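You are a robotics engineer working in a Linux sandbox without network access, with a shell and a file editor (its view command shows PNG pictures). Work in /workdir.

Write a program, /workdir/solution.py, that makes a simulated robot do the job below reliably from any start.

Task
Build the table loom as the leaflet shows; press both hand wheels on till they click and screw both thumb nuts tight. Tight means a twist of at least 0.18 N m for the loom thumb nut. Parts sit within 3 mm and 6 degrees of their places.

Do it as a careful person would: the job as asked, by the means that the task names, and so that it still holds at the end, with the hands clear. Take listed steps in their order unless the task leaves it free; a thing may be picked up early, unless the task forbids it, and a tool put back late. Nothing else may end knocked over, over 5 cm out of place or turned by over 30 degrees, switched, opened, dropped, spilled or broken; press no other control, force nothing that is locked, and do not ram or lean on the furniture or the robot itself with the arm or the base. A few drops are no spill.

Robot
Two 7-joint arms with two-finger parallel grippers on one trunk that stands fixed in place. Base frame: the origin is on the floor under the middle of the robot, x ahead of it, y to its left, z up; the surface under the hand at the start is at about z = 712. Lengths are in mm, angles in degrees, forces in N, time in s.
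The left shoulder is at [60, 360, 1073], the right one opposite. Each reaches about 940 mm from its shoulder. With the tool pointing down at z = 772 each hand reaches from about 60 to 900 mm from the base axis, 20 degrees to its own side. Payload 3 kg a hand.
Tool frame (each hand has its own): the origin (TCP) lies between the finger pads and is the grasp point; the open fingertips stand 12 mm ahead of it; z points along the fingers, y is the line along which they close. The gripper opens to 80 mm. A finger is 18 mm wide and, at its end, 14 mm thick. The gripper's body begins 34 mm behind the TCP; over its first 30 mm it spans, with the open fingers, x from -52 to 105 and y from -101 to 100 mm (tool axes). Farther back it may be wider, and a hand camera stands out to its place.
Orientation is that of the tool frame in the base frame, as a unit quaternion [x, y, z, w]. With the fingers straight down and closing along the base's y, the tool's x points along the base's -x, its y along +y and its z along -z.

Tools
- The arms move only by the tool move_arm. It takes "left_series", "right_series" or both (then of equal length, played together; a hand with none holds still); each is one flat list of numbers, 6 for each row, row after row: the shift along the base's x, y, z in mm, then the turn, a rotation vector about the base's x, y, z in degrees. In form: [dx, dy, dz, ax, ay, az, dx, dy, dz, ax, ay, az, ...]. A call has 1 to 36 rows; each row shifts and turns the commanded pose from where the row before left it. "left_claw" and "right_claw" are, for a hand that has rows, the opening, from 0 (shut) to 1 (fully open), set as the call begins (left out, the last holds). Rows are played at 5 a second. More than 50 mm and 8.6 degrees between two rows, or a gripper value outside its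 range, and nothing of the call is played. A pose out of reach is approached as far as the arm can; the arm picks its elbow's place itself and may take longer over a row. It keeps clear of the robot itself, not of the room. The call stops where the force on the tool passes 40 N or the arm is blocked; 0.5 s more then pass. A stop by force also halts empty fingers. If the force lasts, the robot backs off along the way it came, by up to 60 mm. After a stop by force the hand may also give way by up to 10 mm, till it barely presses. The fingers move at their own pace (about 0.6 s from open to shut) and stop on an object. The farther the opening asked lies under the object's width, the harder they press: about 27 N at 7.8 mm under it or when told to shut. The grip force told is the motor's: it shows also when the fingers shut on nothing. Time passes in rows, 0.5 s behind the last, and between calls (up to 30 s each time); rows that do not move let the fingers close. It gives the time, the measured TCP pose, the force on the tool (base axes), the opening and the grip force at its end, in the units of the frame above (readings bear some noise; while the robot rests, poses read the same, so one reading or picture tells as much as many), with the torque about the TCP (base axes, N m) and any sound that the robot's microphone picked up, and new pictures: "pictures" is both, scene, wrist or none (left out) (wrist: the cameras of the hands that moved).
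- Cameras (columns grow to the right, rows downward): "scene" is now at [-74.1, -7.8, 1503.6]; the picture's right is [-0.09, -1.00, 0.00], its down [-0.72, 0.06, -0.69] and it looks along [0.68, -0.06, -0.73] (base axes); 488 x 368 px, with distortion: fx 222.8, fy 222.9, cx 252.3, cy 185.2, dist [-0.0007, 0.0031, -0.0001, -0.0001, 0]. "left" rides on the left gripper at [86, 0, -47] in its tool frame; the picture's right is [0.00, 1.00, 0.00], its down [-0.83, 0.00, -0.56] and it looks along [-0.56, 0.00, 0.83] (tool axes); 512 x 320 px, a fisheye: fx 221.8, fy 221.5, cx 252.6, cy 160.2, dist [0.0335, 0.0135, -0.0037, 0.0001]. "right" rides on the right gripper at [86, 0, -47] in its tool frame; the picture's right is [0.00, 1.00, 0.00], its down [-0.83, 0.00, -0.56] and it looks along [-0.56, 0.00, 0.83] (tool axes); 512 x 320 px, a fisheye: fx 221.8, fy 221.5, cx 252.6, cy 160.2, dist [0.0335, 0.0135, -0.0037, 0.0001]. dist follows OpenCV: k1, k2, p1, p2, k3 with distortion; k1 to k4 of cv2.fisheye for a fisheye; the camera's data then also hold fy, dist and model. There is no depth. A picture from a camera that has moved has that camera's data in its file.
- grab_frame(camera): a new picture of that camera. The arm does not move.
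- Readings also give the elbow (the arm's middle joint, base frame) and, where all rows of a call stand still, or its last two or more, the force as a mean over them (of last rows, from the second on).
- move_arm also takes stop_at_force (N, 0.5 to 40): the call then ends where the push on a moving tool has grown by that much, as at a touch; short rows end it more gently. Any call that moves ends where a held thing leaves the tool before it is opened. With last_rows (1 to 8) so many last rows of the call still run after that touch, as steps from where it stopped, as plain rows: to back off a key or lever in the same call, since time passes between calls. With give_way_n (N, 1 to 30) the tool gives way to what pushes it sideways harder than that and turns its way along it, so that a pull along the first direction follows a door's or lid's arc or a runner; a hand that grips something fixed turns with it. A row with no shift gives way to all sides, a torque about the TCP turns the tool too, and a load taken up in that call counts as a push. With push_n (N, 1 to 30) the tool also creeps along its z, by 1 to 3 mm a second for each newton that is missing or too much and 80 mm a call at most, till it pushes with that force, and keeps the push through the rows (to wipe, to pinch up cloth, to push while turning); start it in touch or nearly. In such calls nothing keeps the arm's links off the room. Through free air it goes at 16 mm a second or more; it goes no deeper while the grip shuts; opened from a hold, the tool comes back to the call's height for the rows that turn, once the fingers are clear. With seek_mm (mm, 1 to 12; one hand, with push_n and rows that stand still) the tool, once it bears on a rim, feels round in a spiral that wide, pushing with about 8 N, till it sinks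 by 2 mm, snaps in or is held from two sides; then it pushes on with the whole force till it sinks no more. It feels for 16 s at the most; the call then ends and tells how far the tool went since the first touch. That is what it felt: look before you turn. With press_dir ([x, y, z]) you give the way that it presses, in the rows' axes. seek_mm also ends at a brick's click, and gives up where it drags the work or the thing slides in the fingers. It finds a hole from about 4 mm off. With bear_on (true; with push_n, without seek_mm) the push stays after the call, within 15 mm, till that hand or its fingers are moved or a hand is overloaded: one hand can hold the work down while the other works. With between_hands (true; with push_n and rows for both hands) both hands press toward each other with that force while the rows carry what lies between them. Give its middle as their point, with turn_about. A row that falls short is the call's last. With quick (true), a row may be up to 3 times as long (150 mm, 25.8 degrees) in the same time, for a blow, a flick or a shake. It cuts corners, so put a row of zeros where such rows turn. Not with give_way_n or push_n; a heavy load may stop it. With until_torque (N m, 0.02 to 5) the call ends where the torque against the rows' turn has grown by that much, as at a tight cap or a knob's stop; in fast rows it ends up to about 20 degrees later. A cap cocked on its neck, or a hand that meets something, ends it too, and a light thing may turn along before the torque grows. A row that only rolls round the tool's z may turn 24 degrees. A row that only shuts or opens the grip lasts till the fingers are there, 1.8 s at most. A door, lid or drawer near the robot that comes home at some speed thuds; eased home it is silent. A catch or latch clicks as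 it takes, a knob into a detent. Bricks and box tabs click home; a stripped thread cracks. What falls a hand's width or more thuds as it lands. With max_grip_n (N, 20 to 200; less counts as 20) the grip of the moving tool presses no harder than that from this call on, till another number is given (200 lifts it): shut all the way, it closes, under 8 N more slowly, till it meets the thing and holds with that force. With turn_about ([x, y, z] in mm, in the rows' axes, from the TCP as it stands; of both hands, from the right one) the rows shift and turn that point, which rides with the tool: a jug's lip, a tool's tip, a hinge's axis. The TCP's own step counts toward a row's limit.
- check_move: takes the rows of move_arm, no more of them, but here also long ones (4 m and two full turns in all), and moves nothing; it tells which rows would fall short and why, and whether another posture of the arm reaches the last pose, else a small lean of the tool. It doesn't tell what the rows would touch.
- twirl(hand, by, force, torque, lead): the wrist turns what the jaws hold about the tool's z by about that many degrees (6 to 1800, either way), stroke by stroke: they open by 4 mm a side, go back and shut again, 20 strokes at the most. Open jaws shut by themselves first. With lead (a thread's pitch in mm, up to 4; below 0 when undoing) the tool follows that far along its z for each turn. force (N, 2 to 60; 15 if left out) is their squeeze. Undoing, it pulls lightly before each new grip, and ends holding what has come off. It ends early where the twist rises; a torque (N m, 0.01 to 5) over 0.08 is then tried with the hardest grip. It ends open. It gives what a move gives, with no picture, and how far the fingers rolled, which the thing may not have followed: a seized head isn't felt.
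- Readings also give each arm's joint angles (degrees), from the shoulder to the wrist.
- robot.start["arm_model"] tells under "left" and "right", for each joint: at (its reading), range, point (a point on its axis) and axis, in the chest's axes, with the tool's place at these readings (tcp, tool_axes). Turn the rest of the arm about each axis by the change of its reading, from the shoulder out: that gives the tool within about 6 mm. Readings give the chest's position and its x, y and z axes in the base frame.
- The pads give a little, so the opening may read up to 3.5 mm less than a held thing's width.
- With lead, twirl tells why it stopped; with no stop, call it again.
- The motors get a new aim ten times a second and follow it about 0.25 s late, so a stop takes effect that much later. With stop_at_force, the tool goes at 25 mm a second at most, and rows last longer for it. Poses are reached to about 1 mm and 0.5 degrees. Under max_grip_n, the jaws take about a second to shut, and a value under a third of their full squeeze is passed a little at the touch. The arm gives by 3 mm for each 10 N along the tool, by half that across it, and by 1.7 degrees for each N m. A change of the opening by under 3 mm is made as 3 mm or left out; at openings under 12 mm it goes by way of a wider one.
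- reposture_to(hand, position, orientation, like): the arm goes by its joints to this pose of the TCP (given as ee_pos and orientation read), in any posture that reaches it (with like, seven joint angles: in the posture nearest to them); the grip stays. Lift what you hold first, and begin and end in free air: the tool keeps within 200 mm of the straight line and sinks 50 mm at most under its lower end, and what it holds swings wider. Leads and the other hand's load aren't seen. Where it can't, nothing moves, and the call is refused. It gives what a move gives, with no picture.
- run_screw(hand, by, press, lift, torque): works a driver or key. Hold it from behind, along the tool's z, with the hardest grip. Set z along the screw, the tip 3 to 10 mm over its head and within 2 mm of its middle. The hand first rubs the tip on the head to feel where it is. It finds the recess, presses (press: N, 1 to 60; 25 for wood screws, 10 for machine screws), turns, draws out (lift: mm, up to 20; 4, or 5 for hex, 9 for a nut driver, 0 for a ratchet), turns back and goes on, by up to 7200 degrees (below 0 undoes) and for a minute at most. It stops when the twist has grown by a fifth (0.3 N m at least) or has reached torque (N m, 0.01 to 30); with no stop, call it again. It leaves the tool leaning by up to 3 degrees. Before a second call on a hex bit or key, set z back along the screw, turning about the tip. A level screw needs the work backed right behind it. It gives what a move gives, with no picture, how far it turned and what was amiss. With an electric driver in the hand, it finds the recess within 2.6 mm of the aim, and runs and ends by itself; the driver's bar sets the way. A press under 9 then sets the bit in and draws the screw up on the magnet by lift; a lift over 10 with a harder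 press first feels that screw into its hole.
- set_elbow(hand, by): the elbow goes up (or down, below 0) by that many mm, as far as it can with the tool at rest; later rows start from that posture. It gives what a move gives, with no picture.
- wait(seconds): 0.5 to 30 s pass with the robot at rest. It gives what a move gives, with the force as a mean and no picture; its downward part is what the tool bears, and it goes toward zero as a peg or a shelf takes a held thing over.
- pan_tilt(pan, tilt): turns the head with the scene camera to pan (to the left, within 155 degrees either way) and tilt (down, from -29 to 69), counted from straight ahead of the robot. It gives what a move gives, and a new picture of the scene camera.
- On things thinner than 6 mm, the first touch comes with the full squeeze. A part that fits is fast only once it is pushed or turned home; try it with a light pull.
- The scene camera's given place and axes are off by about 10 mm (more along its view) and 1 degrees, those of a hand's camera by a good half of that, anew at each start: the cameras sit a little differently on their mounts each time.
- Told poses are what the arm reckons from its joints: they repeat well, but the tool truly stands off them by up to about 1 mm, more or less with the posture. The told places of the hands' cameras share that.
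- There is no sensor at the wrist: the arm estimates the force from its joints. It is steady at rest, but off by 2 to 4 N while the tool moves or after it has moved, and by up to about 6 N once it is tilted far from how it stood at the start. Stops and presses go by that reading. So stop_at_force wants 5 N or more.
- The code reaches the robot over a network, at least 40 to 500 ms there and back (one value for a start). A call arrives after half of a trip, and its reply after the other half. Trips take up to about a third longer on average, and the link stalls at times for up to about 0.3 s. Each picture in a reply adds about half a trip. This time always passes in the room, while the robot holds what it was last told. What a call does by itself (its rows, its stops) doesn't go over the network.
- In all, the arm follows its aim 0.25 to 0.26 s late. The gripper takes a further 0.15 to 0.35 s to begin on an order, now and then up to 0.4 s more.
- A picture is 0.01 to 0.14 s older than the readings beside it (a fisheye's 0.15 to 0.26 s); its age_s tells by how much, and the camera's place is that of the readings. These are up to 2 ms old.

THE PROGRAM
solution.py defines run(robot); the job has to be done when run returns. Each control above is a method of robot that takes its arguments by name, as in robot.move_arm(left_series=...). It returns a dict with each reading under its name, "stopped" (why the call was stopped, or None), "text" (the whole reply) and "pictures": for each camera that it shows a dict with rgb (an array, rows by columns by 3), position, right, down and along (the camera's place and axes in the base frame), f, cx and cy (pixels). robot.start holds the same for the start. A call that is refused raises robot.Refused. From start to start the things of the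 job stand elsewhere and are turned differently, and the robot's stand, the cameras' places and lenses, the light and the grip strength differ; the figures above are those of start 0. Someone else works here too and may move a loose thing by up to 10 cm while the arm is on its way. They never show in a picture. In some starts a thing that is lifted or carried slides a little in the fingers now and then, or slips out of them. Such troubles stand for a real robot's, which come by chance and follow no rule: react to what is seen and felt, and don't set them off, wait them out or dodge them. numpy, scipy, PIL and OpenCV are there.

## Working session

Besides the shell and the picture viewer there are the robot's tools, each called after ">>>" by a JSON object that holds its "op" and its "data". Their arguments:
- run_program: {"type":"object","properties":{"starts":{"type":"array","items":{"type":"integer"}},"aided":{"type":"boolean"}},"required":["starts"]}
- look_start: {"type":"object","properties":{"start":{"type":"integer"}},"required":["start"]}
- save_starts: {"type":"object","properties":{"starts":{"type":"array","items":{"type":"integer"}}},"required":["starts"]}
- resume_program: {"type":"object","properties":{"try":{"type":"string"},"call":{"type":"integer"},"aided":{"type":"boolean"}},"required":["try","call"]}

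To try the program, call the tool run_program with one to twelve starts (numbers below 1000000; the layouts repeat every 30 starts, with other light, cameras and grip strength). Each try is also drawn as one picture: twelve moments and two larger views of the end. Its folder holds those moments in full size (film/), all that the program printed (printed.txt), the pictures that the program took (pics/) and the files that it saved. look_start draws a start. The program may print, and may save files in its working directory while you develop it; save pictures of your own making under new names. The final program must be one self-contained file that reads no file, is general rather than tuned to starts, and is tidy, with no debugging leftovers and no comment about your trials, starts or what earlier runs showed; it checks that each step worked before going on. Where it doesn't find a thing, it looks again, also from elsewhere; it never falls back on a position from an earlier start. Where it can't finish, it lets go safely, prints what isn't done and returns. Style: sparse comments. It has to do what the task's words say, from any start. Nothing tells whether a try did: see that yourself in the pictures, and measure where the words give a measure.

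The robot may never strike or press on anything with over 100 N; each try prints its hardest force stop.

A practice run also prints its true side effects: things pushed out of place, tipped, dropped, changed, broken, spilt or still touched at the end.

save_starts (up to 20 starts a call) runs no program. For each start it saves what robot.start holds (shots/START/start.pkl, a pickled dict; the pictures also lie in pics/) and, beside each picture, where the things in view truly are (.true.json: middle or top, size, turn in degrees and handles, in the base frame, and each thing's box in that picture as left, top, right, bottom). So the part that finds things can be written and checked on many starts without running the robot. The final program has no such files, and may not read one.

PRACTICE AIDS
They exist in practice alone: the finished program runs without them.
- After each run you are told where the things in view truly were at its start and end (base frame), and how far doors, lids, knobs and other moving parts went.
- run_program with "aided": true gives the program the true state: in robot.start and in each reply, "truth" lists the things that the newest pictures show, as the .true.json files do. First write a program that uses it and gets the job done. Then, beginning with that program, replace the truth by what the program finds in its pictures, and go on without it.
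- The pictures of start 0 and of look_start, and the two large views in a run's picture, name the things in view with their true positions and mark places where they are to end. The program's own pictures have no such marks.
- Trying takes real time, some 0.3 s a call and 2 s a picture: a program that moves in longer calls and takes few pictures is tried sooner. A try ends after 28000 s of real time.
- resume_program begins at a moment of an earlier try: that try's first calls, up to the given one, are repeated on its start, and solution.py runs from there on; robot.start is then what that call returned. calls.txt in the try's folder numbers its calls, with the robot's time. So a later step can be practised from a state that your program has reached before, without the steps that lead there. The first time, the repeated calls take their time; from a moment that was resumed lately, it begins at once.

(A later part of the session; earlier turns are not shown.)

>>> {"op": "run_program", "data": {"starts": [150,153,154,157,160,165,169,170,171,172,173,174], "aided": true}}

```text
start 150: the program ran to its end; ended at 1253 s after 675 calls; force stops 0; side effects: none; picture: runs/032_start150/film.png
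truly, at the start (base frame, mm): loom side middle [665.0, 235.0, 784.0], turned 0.0 degrees; loom side middle [665.0, 175.0, 784.0], turned 0.0 degrees; loom beam middle [727.0, -285.0, 731.0], turned -90.0 degrees; loom rod middle [735.0, -405.0, 726.0], turned -90.0 degrees; blue heddle middle [740.0, 115.0, 757.0], turned -90.0 degrees; loom beam middle [727.0, -345.0, 731.0], turned -90.0 degrees; loom rod middle [735.0, -455.0, 726.0], turned -90.0 degrees; yellow heddle middle [740.0, 60.0, 757.0], turned -90.0 degrees; bearing key middle [640.0, 97.0, 731.0], turned 103.0 degrees; bearing key middle [533.0, 31.0, 731.0], turned -11.0 degrees; bearing key middle [599.0, -38.0, 731.0], turned 64.0 degrees; bearing key middle [852.0, 13.0, 725.0], turned 146.0 degrees; loom top bar middle [543.0, -80.0, 731.0], turned 0.0 degrees; loom shuttle middle [499.0, -250.0, 724.0], turned -40.0 degrees; loom hand wheel middle [580.0, -284.0, 738.0], turned -90.0 degrees; loom thumb nut middle [630.0, -456.0, 724.0], turned 71.0 degrees
truly, at the end (base frame, mm): loom side middle [783.0, -110.0, 789.0], turned 90.0 degrees; loom side middle [656.0, -109.0, 788.0], turned 89.0 degrees; loom beam middle [714.0, -9.0, 763.0], turned -91.0 degrees; loom rod middle [735.0, -404.0, 726.0], turned -90.0 degrees; blue heddle middle [657.0, 115.0, 757.0], turned -90.0 degrees; loom beam middle [710.0, -209.0, 763.0], turned -91.0 degrees; loom rod middle [735.0, -454.0, 726.0], turned -90.0 degrees; yellow heddle middle [656.0, 58.0, 757.0], turned -87.0 degrees; bearing key middle [782.0, -211.0, 783.0], turned -91.0 degrees; bearing key middle [655.0, -209.0, 783.0], turned 89.0 degrees; bearing key middle [657.0, -9.0, 783.0], turned -91.0 degrees; bearing key middle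 [783.0, -10.0, 784.0], turned -90.0 degrees; loom top bar middle [543.0, -80.0, 731.0], turned 0.0 degrees; loom shuttle middle [498.0, -250.0, 724.0], turned -40.0 degrees; loom hand wheel middle [542.0, 180.0, 738.0], turned 91.0 degrees; loom thumb nut middle [630.0, -456.0, 724.0], turned 71.0 degrees
Setback: lost the key.
Setback: the key is not as last seen.
Setback: lost the key.
Setback: lost the wheel.
Setback: lost the wheel.
Setback: lost the wheel.
Setback: lost the wheel.
Setback: lost the wheel.
Setback: lost the wheel.
Setback: the wheel does not go in.
Not done: left wheel, right wheel, left rod, right rod, blue heddle, yellow heddle, bar, far nut, near nut, shuttle.

start 153: the program ran to its end; ended at 1489 s after 702 calls; force stops 0; side effects: none; picture: runs/032_start153/film.png
truly, at the start (base frame, mm): loom side middle [665.0, 235.0, 784.0], turned 0.0 degrees; loom side middle [665.0, 175.0, 784.0], turned 0.0 degrees; loom beam middle [727.0, -285.0, 731.0], turned -90.0 degrees; loom rod middle [735.0, -405.0, 726.0], turned -90.0 degrees; blue heddle middle [740.0, 115.0, 757.0], turned -90.0 degrees; loom beam middle [727.0, -345.0, 731.0], turned -90.0 degrees; loom rod middle [735.0, -455.0, 726.0], turned -90.0 degrees; yellow heddle middle [740.0, 60.0, 757.0], turned -90.0 degrees; bearing key middle [615.0, 80.0, 731.0], turned 178.0 degrees; bearing key middle [611.0, -155.0, 731.0], turned -127.0 degrees; bearing key middle [511.0, 208.0, 731.0], turned -76.0 degrees; bearing key middle [589.0, 40.0, 731.0], turned 167.0 degrees; loom top bar middle [543.0, -80.0, 731.0], turned 0.0 degrees; loom shuttle middle [827.0, -182.0, 724.0], turned 178.0 degrees; loom hand wheel middle [580.0, -284.0, 738.0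], turned -90.0 degrees; loom thumb nut middle [621.0, -477.0, 724.0], turned 38.0 degrees
truly, at the end (base frame, mm): loom side middle [777.0, -111.0, 788.0], turned 90.0 degrees; loom side middle [657.0, -111.0, 788.0], turned -90.0 degrees; loom beam middle [710.0, -11.0, 762.0], turned -90.0 degrees; loom rod middle [717.0, -49.0, 774.0], turned -90.0 degrees; blue heddle middle [717.0, -95.0, 791.0], turned -90.0 degrees; loom beam middle [710.0, -211.0, 762.0], turned -90.0 degrees; loom rod middle [717.0, -173.0, 774.0], turned -90.0 degrees; yellow heddle middle [717.0, -127.0, 791.0], turned -90.0 degrees; bearing key middle [777.0, -11.0, 783.0], turned -90.0 degrees; bearing key middle [776.0, -211.0, 783.0], turned 90.0 degrees; bearing key middle [657.0, -11.0, 783.0], turned -90.0 degrees; bearing key middle [657.0, -211.0, 783.0], turned -90.0 degrees; loom top bar middle [717.0, -112.0, 839.0], turned -90.0 degrees; loom shuttle middle [718.0, -112.0, 847.0], turned 89.0 degrees; loom hand wheel middle [636.0, -11.0, 762.0], turned -90.0 degrees; loom thumb nut middle [657.0, -111.0, 850.0], turned 19.0 degrees
The loom is built.

start 154: the program ran to its end; ended at 1395 s after 712 calls; force stops 0; side effects: none; picture: runs/032_start154/film.png
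truly, at the start (base frame, mm): loom side middle [665.0, 135.0, 784.0], turned 0.0 degrees; loom side middle [665.0, 75.0, 784.0], turned 0.0 degrees; loom beam middle [727.0, -384.0, 731.0], turned -90.0 degrees; loom rod middle [735.0, -504.0, 726.0], turned -90.0 degrees; blue heddle middle [740.0, 15.0, 757.0], turned -90.0 degrees; loom beam middle [727.0, -444.0, 731.0], turned -90.0 degrees; loom rod middle [735.0, -554.0, 726.0], turned -90.0 degrees; yellow heddle middle [740.0, -40.0, 757.0], turned -90.0 degrees; bearing key middle [585.0, -76.0, 731.0], turned 11.0 degrees; bearing key middle [496.0, 48.0, 725.0], turned 82.0 degrees; bearing key middle [513.0, -62.0, 731.0], turned -116.0 degrees; bearing key middle [828.0, -134.0, 725.0], turned -92.0 degrees; loom top bar middle [543.0, -180.0, 731.0], turned 0.0 degrees; loom shuttle middle [546.0, -548.0, 726.0], turned 56.0 degrees; loom hand wheel middle [580.0, -384.0, 738.0], turned -90.0 degrees; loom thumb nut middle [834.0, -571.0, 718.0], turned 144.0 degrees
truly, at the end (base frame, mm): loom side middle [777.0, -210.0, 788.0], turned -90.0 degrees; loom side middle [658.0, -210.0, 788.0], turned -90.0 degrees; loom beam middle [710.0, -110.0, 762.0], turned -90.0 degrees; loom rod middle [718.0, -148.0, 774.0], turned 90.0 degrees; blue heddle middle [718.0, -194.0, 791.0], turned -90.0 degrees; loom beam middle [711.0, -310.0, 762.0], turned -90.0 degrees; loom rod middle [718.0, -272.0, 774.0], turned -90.0 degrees; yellow heddle middle [718.0, -226.0, 791.0], turned -90.0 degrees; bearing key middle [658.0, -110.0, 783.0], turned -90.0 degrees; bearing key middle [658.0, -310.0, 783.0], turned 90.0 degrees; bearing key middle [777.0, -310.0, 783.0], turned -90.0 degrees; bearing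 key middle [777.0, -110.0, 783.0], turned -90.0 degrees; loom top bar middle [717.0, -210.0, 839.0], turned 89.0 degrees; loom shuttle middle [716.0, -211.0, 847.0], turned -90.0 degrees; loom hand wheel middle [636.0, -110.0, 762.0], turned -90.0 degrees; loom thumb nut middle [658.0, -210.0, 850.0], turned -167.0 degrees
Setback: lost the shuttle.
The loom is built.

start 157: the program ran to its end; ended at 1446 s after 797 calls; force stops 0; side effects: none; picture: runs/032_start157/film.png
truly, at the start (base frame, mm): loom side middle [665.0, 235.0, 784.0], turned 0.0 degrees; loom side middle [665.0, 175.0, 784.0], turned 0.0 degrees; loom beam middle [727.0, -285.0, 731.0], turned -90.0 degrees; loom rod middle [735.0, -405.0, 726.0], turned -90.0 degrees; blue heddle middle [740.0, 115.0, 757.0], turned -90.0 degrees; loom beam middle [727.0, -345.0, 731.0], turned -90.0 degrees; loom rod middle [735.0, -455.0, 726.0], turned -90.0 degrees; yellow heddle middle [740.0, 60.0, 757.0], turned -90.0 degrees; bearing key middle [539.0, 81.0, 731.0], turned 37.0 degrees; bearing key middle [852.0, -131.0, 721.0], turned -84.0 degrees; bearing key middle [603.0, -41.0, 731.0], turned -47.0 degrees; bearing key middle [605.0, -140.0, 731.0], turned -24.0 degrees; loom top bar middle [543.0, -80.0, 731.0], turned 0.0 degrees; loom shuttle middle [562.0, -404.0, 726.0], turned -89.0 degrees; loom hand wheel middle [580.0, -284.0, 738.0], turned -90.0 degrees; loom thumb nut middle [499.0, -473.0, 719.0], turned -21.0 degrees
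truly, at the end (base frame, mm): loom side middle [777.0, -110.0, 788.0], turned 90.0 degrees; loom side middle [657.0, -110.0, 788.0], turned 90.0 degrees; loom beam middle [710.0, -10.0, 762.0], turned -90.0 degrees; loom rod middle [716.0, -48.0, 774.0], turned -90.0 degrees; blue heddle middle [717.0, -94.0, 791.0], turned -90.0 degrees; loom beam middle [709.0, -210.0, 762.0], turned -90.0 degrees; loom rod middle [718.0, -172.0, 774.0], turned -90.0 degrees; yellow heddle middle [717.0, -126.0, 791.0], turned -90.0 degrees; bearing key middle [657.0, -210.0, 783.0], turned 90.0 degrees; bearing key middle [777.0, -10.0, 783.0], turned -90.0 degrees; bearing key middle [776.0, -209.0, 783.0], turned 90.0 degrees; bearing key middle [658.0, -10.0, 783.0], turned -90.0 degrees; loom top bar middle [717.0, -110.0, 839.0], turned -90.0 degrees; loom shuttle middle [718.0, -110.0, 847.0], turned -90.0 degrees; loom hand wheel middle [637.0, -10.0, 762.0], turned -90.0 degrees; loom thumb nut middle [657.0, -110.0, 850.0], turned -24.0 degrees
Setback: lost the key.
Setback: lost the rod.
Setback: lost the nut.
The loom is built.

start 160: the program ran to its end; ended at 1285 s after 735 calls; force stops 0; side effects: none; picture: runs/032_start160/film.png
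truly, at the start (base frame, mm): loom side middle [665.0, 235.0, 784.0], turned 0.0 degrees; loom side middle [665.0, 175.0, 784.0], turned 0.0 degrees; loom beam middle [727.0, -285.0, 731.0], turned -90.0 degrees; loom rod middle [735.0, -405.0, 726.0], turned -90.0 degrees; blue heddle middle [740.0, 115.0, 757.0], turned -90.0 degrees; loom beam middle [727.0, -345.0, 731.0], turned -90.0 degrees; loom rod middle [735.0, -455.0, 726.0], turned -90.0 degrees; yellow heddle middle [740.0, 60.0, 757.0], turned -90.0 degrees; bearing key middle [610.0, -33.0, 731.0], turned -52.0 degrees; bearing key middle [566.0, 62.0, 731.0], turned 93.0 degrees; bearing key middle [520.0, 146.0, 731.0], turned 6.0 degrees; bearing key middle [597.0, -151.0, 731.0], turned -71.0 degrees; loom top bar middle [543.0, -80.0, 731.0], turned 0.0 degrees; loom shuttle middle [514.0, -203.0, 726.0], turned 97.0 degrees; loom hand wheel middle [580.0, -284.0, 738.0], turned -90.0 degrees; loom thumb nut middle [614.0, -394.0, 724.0], turned 19.0 degrees
truly, at the end (base frame, mm): loom side middle [776.0, -110.0, 788.0], turned 90.0 degrees; loom side middle [657.0, -110.0, 788.0], turned 90.0 degrees; loom beam middle [710.0, -10.0, 762.0], turned -90.0 degrees; loom rod middle [717.0, -48.0, 774.0], turned -90.0 degrees; blue heddle middle [717.0, -94.0, 791.0], turned -90.0 degrees; loom beam middle [708.0, -210.0, 762.0], turned -90.0 degrees; loom rod middle [717.0, -172.0, 774.0], turned -90.0 degrees; yellow heddle middle [717.0, -126.0, 791.0], turned -90.0 degrees; bearing key middle [776.0, -209.0, 783.0], turned -90.0 degrees; bearing key middle [657.0, -10.0, 783.0], turned 90.0 degrees; bearing key middle [656.0, -210.0, 783.0], turned 90.0 degrees; bearing key middle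 [776.0, -10.0, 783.0], turned -90.0 degrees; loom top bar middle [717.0, -111.0, 839.0], turned -89.0 degrees; loom shuttle middle [718.0, -111.0, 847.0], turned 90.0 degrees; loom hand wheel middle [636.0, -11.0, 762.0], turned -90.0 degrees; loom thumb nut middle [776.0, -110.0, 850.0], turned 1.0 degrees
Setback: the blue heddle does not go in.
The loom is built.

start 165: the program ran to its end; ended at 1281 s after 675 calls; force stops 0; side effects: none; picture: runs/032_start165/film.png
truly, at the start (base frame, mm): loom side middle [665.0, 235.0, 784.0], turned 0.0 degrees; loom side middle [665.0, 175.0, 784.0], turned 0.0 degrees; loom beam middle [727.0, -285.0, 731.0], turned -90.0 degrees; loom rod middle [735.0, -405.0, 726.0], turned -90.0 degrees; blue heddle middle [740.0, 115.0, 757.0], turned -90.0 degrees; loom beam middle [727.0, -345.0, 731.0], turned -90.0 degrees; loom rod middle [735.0, -455.0, 726.0], turned -90.0 degrees; yellow heddle middle [740.0, 60.0, 757.0], turned -90.0 degrees; bearing key middle [612.0, 287.0, 725.0], turned -90.0 degrees; bearing key middle [603.0, -45.0, 731.0], turned -60.0 degrees; bearing key middle [502.0, 121.0, 725.0], turned -78.0 degrees; bearing key middle [563.0, 90.0, 731.0], turned -105.0 degrees; loom top bar middle [543.0, -80.0, 731.0], turned 0.0 degrees; loom shuttle middle [511.0, -228.0, 726.0], turned -112.0 degrees; loom hand wheel middle [580.0, -284.0, 738.0], turned -90.0 degrees; loom thumb nut middle [573.0, -473.0, 724.0], turned -101.0 degrees
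truly, at the end (base frame, mm): loom side middle [777.0, -109.0, 788.0], turned 90.0 degrees; loom side middle [658.0, -109.0, 788.0], turned 90.0 degrees; loom beam middle [710.0, -9.0, 762.0], turned -90.0 degrees; loom rod middle [718.0, -47.0, 774.0], turned 90.0 degrees; blue heddle middle [718.0, -94.0, 791.0], turned -90.0 degrees; loom beam middle [710.0, -209.0, 762.0], turned -90.0 degrees; loom rod middle [718.0, -171.0, 774.0], turned -90.0 degrees; yellow heddle middle [718.0, -125.0, 791.0], turned -90.0 degrees; bearing key middle [658.0, -9.0, 783.0], turned 90.0 degrees; bearing key middle [777.0, -9.0, 783.0], turned -90.0 degrees; bearing key middle [657.0, -210.0, 783.0], turned -90.0 degrees; bearing key middle [777.0, -209.0, 783.0], turned -90.0 degrees; loom top bar middle [717.0, -109.0, 839.0], turned 91.0 degrees; loom shuttle middle [716.0, -110.0, 847.0], turned 90.0 degrees; loom hand wheel middle [637.0, -9.0, 762.0], turned -90.0 degrees; loom thumb nut middle [658.0, -109.0, 850.0], turned 148.0 degrees
Setback: lost the key.
The loom is built.

start 169: the program ran to its end; ended at 1492 s after 777 calls; force stops 0; side effects: none; picture: runs/032_start169/film.png
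truly, at the start (base frame, mm): loom side middle [665.0, 235.0, 784.0], turned 0.0 degrees; loom side middle [665.0, 175.0, 784.0], turned 0.0 degrees; loom beam middle [727.0, -284.0, 731.0], turned -90.0 degrees; loom rod middle [735.0, -404.0, 726.0], turned -90.0 degrees; blue heddle middle [740.0, 115.0, 757.0], turned -90.0 degrees; loom beam middle [727.0, -344.0, 731.0], turned -90.0 degrees; loom rod middle [735.0, -454.0, 726.0], turned -90.0 degrees; yellow heddle middle [740.0, 60.0, 757.0], turned -90.0 degrees; bearing key middle [849.0, -9.0, 725.0], turned -2.0 degrees; bearing key middle [503.0, 85.0, 725.0], turned -103.0 degrees; bearing key middle [583.0, 128.0, 731.0], turned -135.0 degrees; bearing key middle [596.0, 283.0, 725.0], turned 147.0 degrees; loom top bar middle [543.0, -80.0, 731.0], turned 0.0 degrees; loom shuttle middle [514.0, -208.0, 726.0], turned -19.0 degrees; loom hand wheel middle [580.0, -284.0, 738.0], turned -90.0 degrees; loom thumb nut middle [533.0, -383.0, 724.0], turned 41.0 degrees
truly, at the end (base frame, mm): loom side middle [776.0, -110.0, 788.0], turned 90.0 degrees; loom side middle [657.0, -111.0, 788.0], turned -90.0 degrees; loom beam middle [710.0, -10.0, 762.0], turned -90.0 degrees; loom rod middle [718.0, -48.0, 774.0], turned 90.0 degrees; blue heddle middle [717.0, -94.0, 791.0], turned -90.0 degrees; loom beam middle [710.0, -210.0, 762.0], turned -90.0 degrees; loom rod middle [717.0, -172.0, 774.0], turned -90.0 degrees; yellow heddle middle [717.0, -127.0, 791.0], turned -90.0 degrees; bearing key middle [776.0, -210.0, 783.0], turned 90.0 degrees; bearing key middle [657.0, -11.0, 783.0], turned -90.0 degrees; bearing key middle [657.0, -211.0, 783.0], turned -90.0 degrees; bearing key middle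 [776.0, -10.0, 783.0], turned -90.0 degrees; loom top bar middle [717.0, -110.0, 839.0], turned -90.0 degrees; loom shuttle middle [718.0, -110.0, 847.0], turned -90.0 degrees; loom hand wheel middle [636.0, -10.0, 762.0], turned -90.0 degrees; loom thumb nut middle [776.0, -110.0, 850.0], turned 22.0 degrees
Setback: lost the key.
Setback: lost the rod.
The loom is built.

start 170: the program ran to its end; ended at 1393 s after 702 calls; force stops 0; side effects: none; picture: runs/032_start170/film.png
truly, at the start (base frame, mm): loom side middle [665.0, 235.0, 784.0], turned 0.0 degrees; loom side middle [665.0, 175.0, 784.0], turned 0.0 degrees; loom beam middle [727.0, -285.0, 731.0], turned -90.0 degrees; loom rod middle [735.0, -406.0, 726.0], turned -90.0 degrees; blue heddle middle [740.0, 115.0, 757.0], turned -90.0 degrees; loom beam middle [727.0, -345.0, 731.0], turned -90.0 degrees; loom rod middle [735.0, -456.0, 726.0], turned -90.0 degrees; yellow heddle middle [740.0, 60.0, 757.0], turned -90.0 degrees; bearing key middle [594.0, -127.0, 731.0], turned 71.0 degrees; bearing key middle [585.0, 101.0, 731.0], turned -15.0 degrees; bearing key middle [571.0, 18.0, 731.0], turned 1.0 degrees; bearing key middle [656.0, 291.0, 725.0], turned -106.0 degrees; loom top bar middle [543.0, -80.0, 731.0], turned 0.0 degrees; loom shuttle middle [571.0, -193.0, 726.0], turned 101.0 degrees; loom hand wheel middle [580.0, -284.0, 738.0], turned -90.0 degrees; loom thumb nut middle [526.0, -299.0, 724.0], turned -47.0 degrees
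truly, at the end (base frame, mm): loom side middle [777.0, -109.0, 788.0], turned 90.0 degrees; loom side middle [658.0, -109.0, 788.0], turned 90.0 degrees; loom beam middle [710.0, -9.0, 762.0], turned -90.0 degrees; loom rod middle [717.0, -47.0, 774.0], turned 90.0 degrees; blue heddle middle [718.0, -93.0, 791.0], turned -90.0 degrees; loom beam middle [710.0, -208.0, 762.0], turned -90.0 degrees; loom rod middle [717.0, -170.0, 774.0], turned -90.0 degrees; yellow heddle middle [718.0, -124.0, 791.0], turned -90.0 degrees; bearing key middle [776.0, -9.0, 783.0], turned -90.0 degrees; bearing key middle [657.0, -8.0, 783.0], turned -90.0 degrees; bearing key middle [776.0, -209.0, 783.0], turned -90.0 degrees; bearing key middle [658.0, -208.0, 783.0], turned 90.0 degrees; loom top bar middle [717.0, -109.0, 839.0], turned 91.0 degrees; loom shuttle middle [717.0, -108.0, 847.0], turned -90.0 degrees; loom hand wheel middle [637.0, -9.0, 762.0], turned -90.0 degrees; loom thumb nut middle [777.0, -109.0, 850.0], turned -19.0 degrees
Setback: lost the key.
The loom is built.

start 171: the program ran to its end; ended at 1231 s after 666 calls; force stops 0; side effects: none; picture: runs/032_start171/film.png
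truly, at the start (base frame, mm): loom side middle [665.0, 135.0, 784.0], turned 0.0 degrees; loom side middle [665.0, 75.0, 784.0], turned 0.0 degrees; loom beam middle [727.0, -384.0, 731.0], turned -90.0 degrees; loom rod middle [735.0, -504.0, 726.0], turned -90.0 degrees; blue heddle middle [740.0, 15.0, 757.0], turned -90.0 degrees; loom beam middle [727.0, -444.0, 731.0], turned -90.0 degrees; loom rod middle [735.0, -554.0, 726.0], turned -90.0 degrees; yellow heddle middle [740.0, -40.0, 757.0], turned -90.0 degrees; bearing key middle [575.0, -3.0, 731.0], turned -159.0 degrees; bearing key middle [523.0, -58.0, 731.0], turned -141.0 degrees; bearing key middle [527.0, 27.0, 731.0], turned -172.0 degrees; bearing key middle [580.0, 38.0, 731.0], turned 89.0 degrees; loom top bar middle [543.0, -180.0, 731.0], turned 0.0 degrees; loom shuttle middle [575.0, -310.0, 726.0], turned -90.0 degrees; loom hand wheel middle [580.0, -384.0, 738.0], turned -90.0 degrees; loom thumb nut middle [540.0, -404.0, 724.0], turned 177.0 degrees
truly, at the end (base frame, mm): loom side middle [777.0, -209.0, 788.0], turned -90.0 degrees; loom side middle [657.0, -209.0, 788.0], turned -90.0 degrees; loom beam middle [710.0, -109.0, 762.0], turned -90.0 degrees; loom rod middle [716.0, -147.0, 774.0], turned 90.0 degrees; blue heddle middle [717.0, -193.0, 791.0], turned -90.0 degrees; loom beam middle [710.0, -308.0, 762.0], turned -90.0 degrees; loom rod middle [716.0, -271.0, 774.0], turned -90.0 degrees; yellow heddle middle [717.0, -225.0, 791.0], turned -90.0 degrees; bearing key middle [657.0, -109.0, 783.0], turned 90.0 degrees; bearing key middle [776.0, -109.0, 783.0], turned 90.0 degrees; bearing key middle [776.0, -309.0, 783.0], turned 90.0 degrees; bearing key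 middle [657.0, -309.0, 783.0], turned -90.0 degrees; loom top bar middle [716.0, -209.0, 839.0], turned 90.0 degrees; loom shuttle middle [717.0, -209.0, 847.0], turned 90.0 degrees; loom hand wheel middle [636.0, -109.0, 762.0], turned -90.0 degrees; loom thumb nut middle [777.0, -209.0, 850.0], turned -18.0 degrees
Setback: the nut is not as last seen.
Setback: the shuttle is not as last seen.
Setback: lost the shuttle.
The loom is built.

start 172: the program ran to its end; ended at 1517 s after 732 calls; force stops 0; side effects: none; picture: runs/032_start172/film.png
truly, at the start (base frame, mm): loom side middle [665.0, 235.0, 784.0], turned 0.0 degrees; loom side middle [665.0, 175.0, 784.0], turned 0.0 degrees; loom beam middle [727.0, -285.0, 731.0], turned -90.0 degrees; loom rod middle [735.0, -405.0, 726.0], turned -90.0 degrees; blue heddle middle [740.0, 115.0, 757.0], turned -90.0 degrees; loom beam middle [727.0, -345.0, 731.0], turned -90.0 degrees; loom rod middle [735.0, -455.0, 726.0], turned -90.0 degrees; yellow heddle middle [740.0, 60.0, 757.0], turned -90.0 degrees; bearing key middle [514.0, 191.0, 731.0], turned 138.0 degrees; bearing key middle [511.0, 139.0, 731.0], turned -61.0 degrees; bearing key middle [606.0, -14.0, 731.0], turned -21.0 degrees; bearing key middle [630.0, 95.0, 731.0], turned -146.0 degrees; loom top bar middle [543.0, -80.0, 731.0], turned 0.0 degrees; loom shuttle middle [575.0, -210.0, 726.0], turned -90.0 degrees; loom hand wheel middle [580.0, -284.0, 738.0], turned -90.0 degrees; loom thumb nut middle [523.0, -458.0, 724.0], turned 155.0 degrees
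truly, at the end (base frame, mm): loom side middle [776.0, -109.0, 788.0], turned 90.0 degrees; loom side middle [657.0, -109.0, 788.0], turned 90.0 degrees; loom beam middle [710.0, -9.0, 762.0], turned -90.0 degrees; loom rod middle [716.0, -47.0, 774.0], turned -90.0 degrees; blue heddle middle [717.0, -93.0, 791.0], turned -90.0 degrees; loom beam middle [710.0, -209.0, 762.0], turned -90.0 degrees; loom rod middle [716.0, -171.0, 774.0], turned -90.0 degrees; yellow heddle middle [717.0, -125.0, 791.0], turned -90.0 degrees; bearing key middle [657.0, -9.0, 783.0], turned 90.0 degrees; bearing key middle [657.0, -209.0, 783.0], turned -90.0 degrees; bearing key middle [776.0, -208.0, 783.0], turned -90.0 degrees; bearing key middle [776.0, -9.0, 783.0], turned 90.0 degrees; loom top bar middle [716.0, -109.0, 839.0], turned -89.0 degrees; loom shuttle middle [715.0, -109.0, 847.0], turned -90.0 degrees; loom hand wheel middle [636.0, -9.0, 762.0], turned -90.0 degrees; loom thumb nut middle [657.0, -109.0, 850.0], turned -31.0 degrees
Setback: the right hand did not get through: out of reach.
Setback: the yellow heddle does not go in.
The loom is built.

start 173: the program ran to its end; ended at 1259 s after 664 calls; force stops 0; side effects: none; picture: runs/032_start173/film.png
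truly, at the start (base frame, mm): loom side middle [665.0, 185.0, 784.0], turned 0.0 degrees; loom side middle [665.0, 125.0, 784.0], turned 0.0 degrees; loom beam middle [727.0, -335.0, 731.0], turned -90.0 degrees; loom rod middle [735.0, -455.0, 726.0], turned -90.0 degrees; blue heddle middle [740.0, 65.0, 757.0], turned -90.0 degrees; loom beam middle [727.0, -395.0, 731.0], turned -90.0 degrees; loom rod middle [735.0, -505.0, 726.0], turned -90.0 degrees; yellow heddle middle [740.0, 10.0, 757.0], turned -90.0 degrees; bearing key middle [604.0, 218.0, 731.0], turned 146.0 degrees; bearing key middle [615.0, -207.0, 731.0], turned 86.0 degrees; bearing key middle [593.0, 54.0, 731.0], turned -90.0 degrees; bearing key middle [496.0, -20.0, 725.0], turned -28.0 degrees; loom top bar middle [543.0, -130.0, 731.0], turned 0.0 degrees; loom shuttle middle [575.0, -260.0, 726.0], turned -90.0 degrees; loom hand wheel middle [580.0, -334.0, 738.0], turned -90.0 degrees; loom thumb nut middle [522.0, -385.0, 724.0], turned 28.0 degrees
truly, at the end (base frame, mm): loom side middle [776.0, -159.0, 788.0], turned 90.0 degrees; loom side middle [657.0, -159.0, 788.0], turned -90.0 degrees; loom beam middle [710.0, -59.0, 762.0], turned -90.0 degrees; loom rod middle [717.0, -97.0, 774.0], turned 90.0 degrees; blue heddle middle [718.0, -143.0, 791.0], turned -90.0 degrees; loom beam middle [709.0, -259.0, 762.0], turned -90.0 degrees; loom rod middle [717.0, -220.0, 774.0], turned -90.0 degrees; yellow heddle middle [717.0, -175.0, 791.0], turned -90.0 degrees; bearing key middle [657.0, -59.0, 783.0], turned 90.0 degrees; bearing key middle [776.0, -59.0, 783.0], turned 90.0 degrees; bearing key middle [657.0, -259.0, 783.0], turned -90.0 degrees; bearing key middle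 [776.0, -259.0, 783.0], turned -90.0 degrees; loom top bar middle [716.0, -159.0, 839.0], turned 91.0 degrees; loom shuttle middle [717.0, -159.0, 847.0], turned -90.0 degrees; loom hand wheel middle [636.0, -58.0, 762.0], turned -90.0 degrees; loom thumb nut middle [776.0, -159.0, 850.0], turned -126.0 degrees
Setback: lost the key.
The loom is built.

start 174: the program ran to its end; ended at 1289 s after 716 calls; force stops 0; side effects: none; picture: runs/032_start174/film.png
truly, at the start (base frame, mm): loom side middle [665.0, 235.0, 784.0], turned 0.0 degrees; loom side middle [665.0, 175.0, 784.0], turned 0.0 degrees; loom beam middle [727.0, -284.0, 731.0], turned -90.0 degrees; loom rod middle [735.0, -404.0, 726.0], turned -90.0 degrees; blue heddle middle [740.0, 115.0, 757.0], turned -90.0 degrees; loom beam middle [727.0, -344.0, 731.0], turned -90.0 degrees; loom rod middle [735.0, -454.0, 726.0], turned -90.0 degrees; yellow heddle middle [740.0, 60.0, 757.0], turned -90.0 degrees; bearing key middle [598.0, -59.0, 731.0], turned 132.0 degrees; bearing key middle [511.0, 131.0, 731.0], turned -84.0 degrees; bearing key middle [566.0, 136.0, 731.0], turned 150.0 degrees; bearing key middle [631.0, 61.0, 731.0], turned -116.0 degrees; loom top bar middle [543.0, -80.0, 731.0], turned 0.0 degrees; loom shuttle middle [575.0, -210.0, 726.0], turned -90.0 degrees; loom hand wheel middle [580.0, -284.0, 738.0], turned -90.0 degrees; loom thumb nut middle [531.0, -463.0, 724.0], turned 154.0 degrees
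truly, at the end (base frame, mm): loom side middle [776.0, -110.0, 788.0], turned 90.0 degrees; loom side middle [657.0, -110.0, 788.0], turned 90.0 degrees; loom beam middle [710.0, -10.0, 762.0], turned -90.0 degrees; loom rod middle [717.0, -48.0, 774.0], turned -90.0 degrees; blue heddle middle [717.0, -94.0, 791.0], turned -90.0 degrees; loom beam middle [709.0, -210.0, 762.0], turned -90.0 degrees; loom rod middle [717.0, -172.0, 774.0], turned -90.0 degrees; yellow heddle middle [717.0, -126.0, 791.0], turned -90.0 degrees; bearing key middle [777.0, -10.0, 783.0], turned 90.0 degrees; bearing key middle [656.0, -210.0, 783.0], turned -90.0 degrees; bearing key middle [658.0, -10.0, 783.0], turned 90.0 degrees; bearing key middle [776.0, -210.0, 783.0], turned 90.0 degrees; loom top bar middle [717.0, -110.0, 839.0], turned -90.0 degrees; loom shuttle middle [718.0, -110.0, 847.0], turned -90.0 degrees; loom hand wheel middle [636.0, -10.0, 762.0], turned -90.0 degrees; loom thumb nut middle [657.0, -110.0, 850.0], turned 48.0 degrees
Setback: the key does not sit right.
Setback: the key does not go in.
The loom is built.
```

```bash
cd /workdir && cp -r src src_032 && ls runs/032_start150 && N=40 W=170 ./S 032_start150
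```

```text
calls.txt
film
film.png
log.txt
pics
printed.txt
snaps.pkl
solution.py
== 032_start150  675 1253.3 END cpu 138
279 . r [580.2 -427.8 837.3] F [4.8 2.0 1.9] T 0.24 w 0 stopped in row 3 (right hand): the held thing left the tool; the commanded pose is now the measured one
279 !! TROUBLE lost the key
279 search key key[-139.5 -309.3 98.8]
283 straighten
302 !! TROUBLE the key is not as last seen
306 !! TROUBLE lost the key
306 search key key[-135.7 -314.5 -0.5]
359 . r [578.0 -283.3 831.1] F [2.7 2.7 0.5] T 0.01 w 29.2 stopped in row 3 (right hand): the held thing left the tool; the commanded pose is now the measured one
359 !! TROUBLE lost the wheel
359 search wheel wheel[-134.5 -173.8 90.8]
363 straighten
407 . r [543.6 181.6 773.7] F [1.8 -1.0 2.0] T 0.09 w 0 stopped in row 1 (right hand): the held thing left the tool; the commanded pose is now the measured one
407 !! TROUBLE lost the wheel
407 search wheel wheel[-168.8 291.2 33.1]
411 straighten
434 . r [536.3 186.7 769.3] F [1.6 0.4 2.1] T -0.05 w 0 stopped in row 5 (right hand): the held thing left the tool; the commanded pose is now the measured one
434 !! TROUBLE lost the wheel
434 search wheel wheel[-172.9 295.5 28.9]
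438 straighten
464 . l [564.0 140.5 861.6] F [0 -1.2 0.5] T -0.17 w 25.8 heard: thud | stopped in row 6 (left hand): the held thing left the tool; the commanded pose is now the measured
464 !! TROUBLE lost the wheel
464 search wheel wheel[-150.7 251.0 120.8]
468 straighten
516 . r [537.0 180.8 790.7] F [0.9 0.6 1.0] T -0.04 w 0 stopped in row 8 (right hand): the held thing left the tool; the commanded pose is now the measured one
516 !! TROUBLE lost the wheel
516 search wheel wheel[-174.3 290.8 50.1]
520 straighten
563 . r [547.3 179.1 789.3] F [0.9 2.8 0.8] T 0.04 w 0 stopped in row 2 (right hand): the held thing left the tool; the commanded pose is now the measured one
563 !! TROUBLE lost the wheel
563 search wheel wheel[-167.8 288.8 48.9]
567 straighten
638 lower -> False miss[-4.8 0.4 0.2 0.1 0.1 -0.2] !!
642 lower -> False miss[-5.6 0.6 0.1 0.1 0.1 0.2] !!
646 lower -> False miss[-6.0 0.5 0 0.1 0 0.4] !!
651 lower -> False miss[-5.7 1.1 -0.2 0.1 -0.2 0.1] !!
658 lower -> False miss[-5.2 0.7 0.4 0 0 0] !!
663 lower -> False miss[-5.9 0.5 -0.3 0.1 0.3 -0.2] !!
664 !! TROUBLE the wheel does not go in
```

View /workdir/runs/032_start150/film.png

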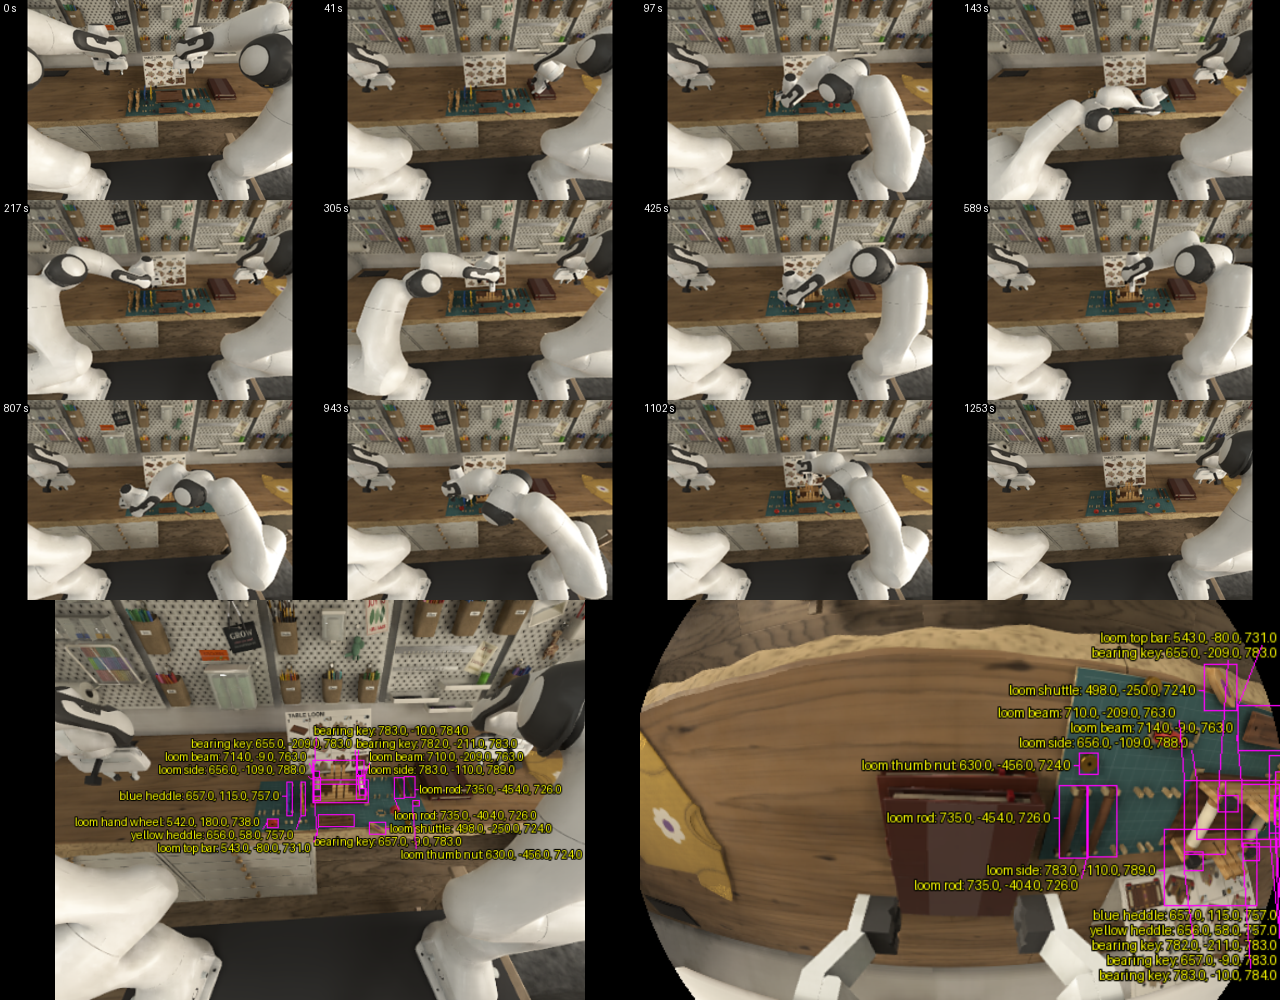

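```bash
cd /workdir && W=200 ./L 032_start150 345 470 "kit \|track\|home_in\|identify" | head -120
```

```text
345 gauge key v345 marks 1.06 1.04 1.06 [-0.3 -0.2 -0.1 0 0 0]   TRUE err[-0.7 -0.2 0.2] yaw 89.9/89 tilt 0.2/1
347 . r [775.5 -10.6 793.7] F [1.7 2.2 1.0] w 17.7 touch
347 lower -> True miss[0.5 -1.0 -0.7 0.1 0 0.1]
350 shows_seated -> True
350 ===== left wheel
350 carry wheel[-134.2 -174.1 6.1] (left wheel)
350 plan -> r c6.4 w39 o46 pick(l14 y0 m27) put(l21 y-2 m37) hold[-2.1 0 7.7] left wheel
350 grasp wheel[-134.2 -174.1 6.1] move
356 . r [578.7 -282.9 746.3] F [0.9 0.4 2.5] w 45.8 
358 . r [578.0 -282.9 771.2] F [2.0 -0.6 2.0] w 39.1 
358 put right [-83.0 100.0 30.0] [-17.0 0 0]
359 . r [578.0 -283.3 831.1] F [2.7 2.7 0.5] w 29.2 the held thing left the tool
359 !! TROUBLE lost the wheel
359 ===== left wheel
359 search wheel wheel[-134.5 -173.8 90.8]
363 discover -> wheel[-134.5 -233.9 6.2] wheel[-156.1 -187.3 -2.3]
363 straighten
366 . r [653.5 -109.2 851.4] F [1.6 1.8 1.5] w 69.9 
372 . r [774.2 -109.3 851.5] F [1.4 1.3 1.5] w 69.9 
375 carry wheel[-156.1 -187.3 -2.3] (left wheel)
375 inspect wheel[-156.1 -187.3 -2.3]
380 inspect -> wheel[-158.2 -186.1 2.3] up[-0.9 0 0.4]TRUE err[-0.9 0.4 2.4] yaw 0.1/15 tilt 66.1/154
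380 plan -> r c11.8 w39 o55 pick(l8 y3 m44) put(l57 y0 m16) hold[-8.9 0 0.8] ('stage', [-170.0, 290.0, 6.0], 0)
380 grasp wheel[-158.2 -186.1 2.3] move
386 . r [554.1 -295.3 743.4] F [1.6 1.5 1.9] w 54.5 
388 . r [554.4 -295.2 768.6] F [2.3 1.0 -0.9] w 38.6 
388 set_down right [-170.0 290.0 5.8]
388 put right [-170.0 290.0 5.8] [0 0 25.0] exact=False
392 gauge wheel v392 marks 1.47 1.40 1.52 [-0.2 0.3 -0.1 -0.1 0.3 0]   TRUE err[-1.9 0.9 1.2] yaw 0.1/101 tilt 0.7/88
394 gauge wheel v394 marks 1.44 1.38 1.43 [-0.2 0 -0.1 0 0.1 0]   TRUE err[-2.1 0.8 1.2] yaw 180.0/103 tilt 0.2/88
396 . r [535.5 181.1 739.3] F [3.3 0.1 5.4] w 38.6 touch
396 lower -> True miss[0.4 0.7 0.2 -0.2 0 0]
398 ===== left wheel
398 carry wheel[-170.0 290.0 5.8] (left wheel)
398 plan -> r c3.2 w39 o55 pick(l14 y179 m30) put(l21 y177 m37) hold[-2.1 0 7.7] left wheel
398 grasp wheel[-170.0 290.0 5.8] move
404 . r [543.5 181.7 746.3] F [1.4 0.9 2.2] w 54.5 
406 . r [544.0 181.5 771.6] F [2.3 0.2 1.1] w 29.9 
406 put right [-83.0 100.0 30.0] [-17.0 0 0]
407 . r [543.6 181.6 773.7] F [1.8 -1.0 2.0] w 0 the held thing left the tool
407 !! TROUBLE lost the wheel
407 ===== left wheel
407 search wheel wheel[-168.8 291.2 33.1]
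411 discover -> wheel[-134.5 -233.9 6.2] wheel[-172.8 295.2 5.3]
411 straighten
414 . r [653.9 -109.0 851.8] F [0.8 -0.4 2.0] w 69.7 
420 . r [774.1 -108.8 852.2] F [0.1 -0.4 3.2] w 69.9 
423 carry wheel[-172.8 295.2 5.3] (left wheel)
423 inspect wheel[-172.8 295.2 5.3]
428 inspect -> wheel[-172.0 295.6 5.0] up[0.2 -0.1 1.0]TRUE err[-1.5 0.7 0.7] yaw 2.6/110 tilt 10.8/83
428 plan -> r c3.4 w39 o55 pick(l24 y182 m30) put(l21 y177 m37) hold[-2.1 0 7.7] left wheel
428 grasp wheel[-172.0 295.6 5.0] move
432 . r [536.4 186.9 745.4] F [1.5 1.2 2.3] w 55.0 
434 . r [536.3 186.7 769.3] F [1.6 0.4 2.1] w 0 the held thing left the tool
434 !! TROUBLE lost the wheel
434 ===== left wheel
434 search wheel wheel[-172.9 295.5 28.9]
438 discover -> wheel[-134.5 -233.9 6.2] wheel[-165.0 295.1 5.5]
438 straighten
441 . r [653.2 -109.1 851.7] F [1.5 0 3.4] w 69.9 
447 . r [774.0 -109.5 851.7] F [0.9 0.8 3.6] w 69.9 
450 carry wheel[-165.0 295.1 5.5] (left wheel)
450 inspect wheel[-165.0 295.1 5.5]
455 inspect -> wheel[-164.8 295.7 5.3] up[-0.2 0 1.0]TRUE err[-1.2 -0.1 1.0] yaw 2.1/109 tilt 9.1/83
455 plan -> l c3.4 w39 o55 pick(l6 y1 m47) put(l21 y-181 m34) hold[-2.1 0 7.7] left wheel
455 grasp wheel[-164.8 295.7 5.3] move
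460 . l [550.7 185.7 746.1] F [0 -0.4 -1.3] w 54.7 
462 . l [550.1 185.5 771.2] F [-1.1 0.7 -1.1] w 38.6 
462 put left [-83.0 100.0 30.0] [-17.0 0 0]
464 . l [564.0 140.5 861.6] F [0 -1.2 0.5] w 25.8 heard: thud | the held thing left the tool
464 !! TROUBLE lost the wheel
464 ===== left wheel
464 search wheel wheel[-150.7 251.0 120.8]
468 discover -> wheel[-134.5 -233.9 6.2] wheel[-137.2 248.6 -5.0]
468 straighten
468 wound left False [-26.0, 29.0, 50.0, 119.0, -29.0, 47.0, -138.0] [22.0, 19.0, 1.0, 121.0, 1.0, 42.0, -159.0]
```

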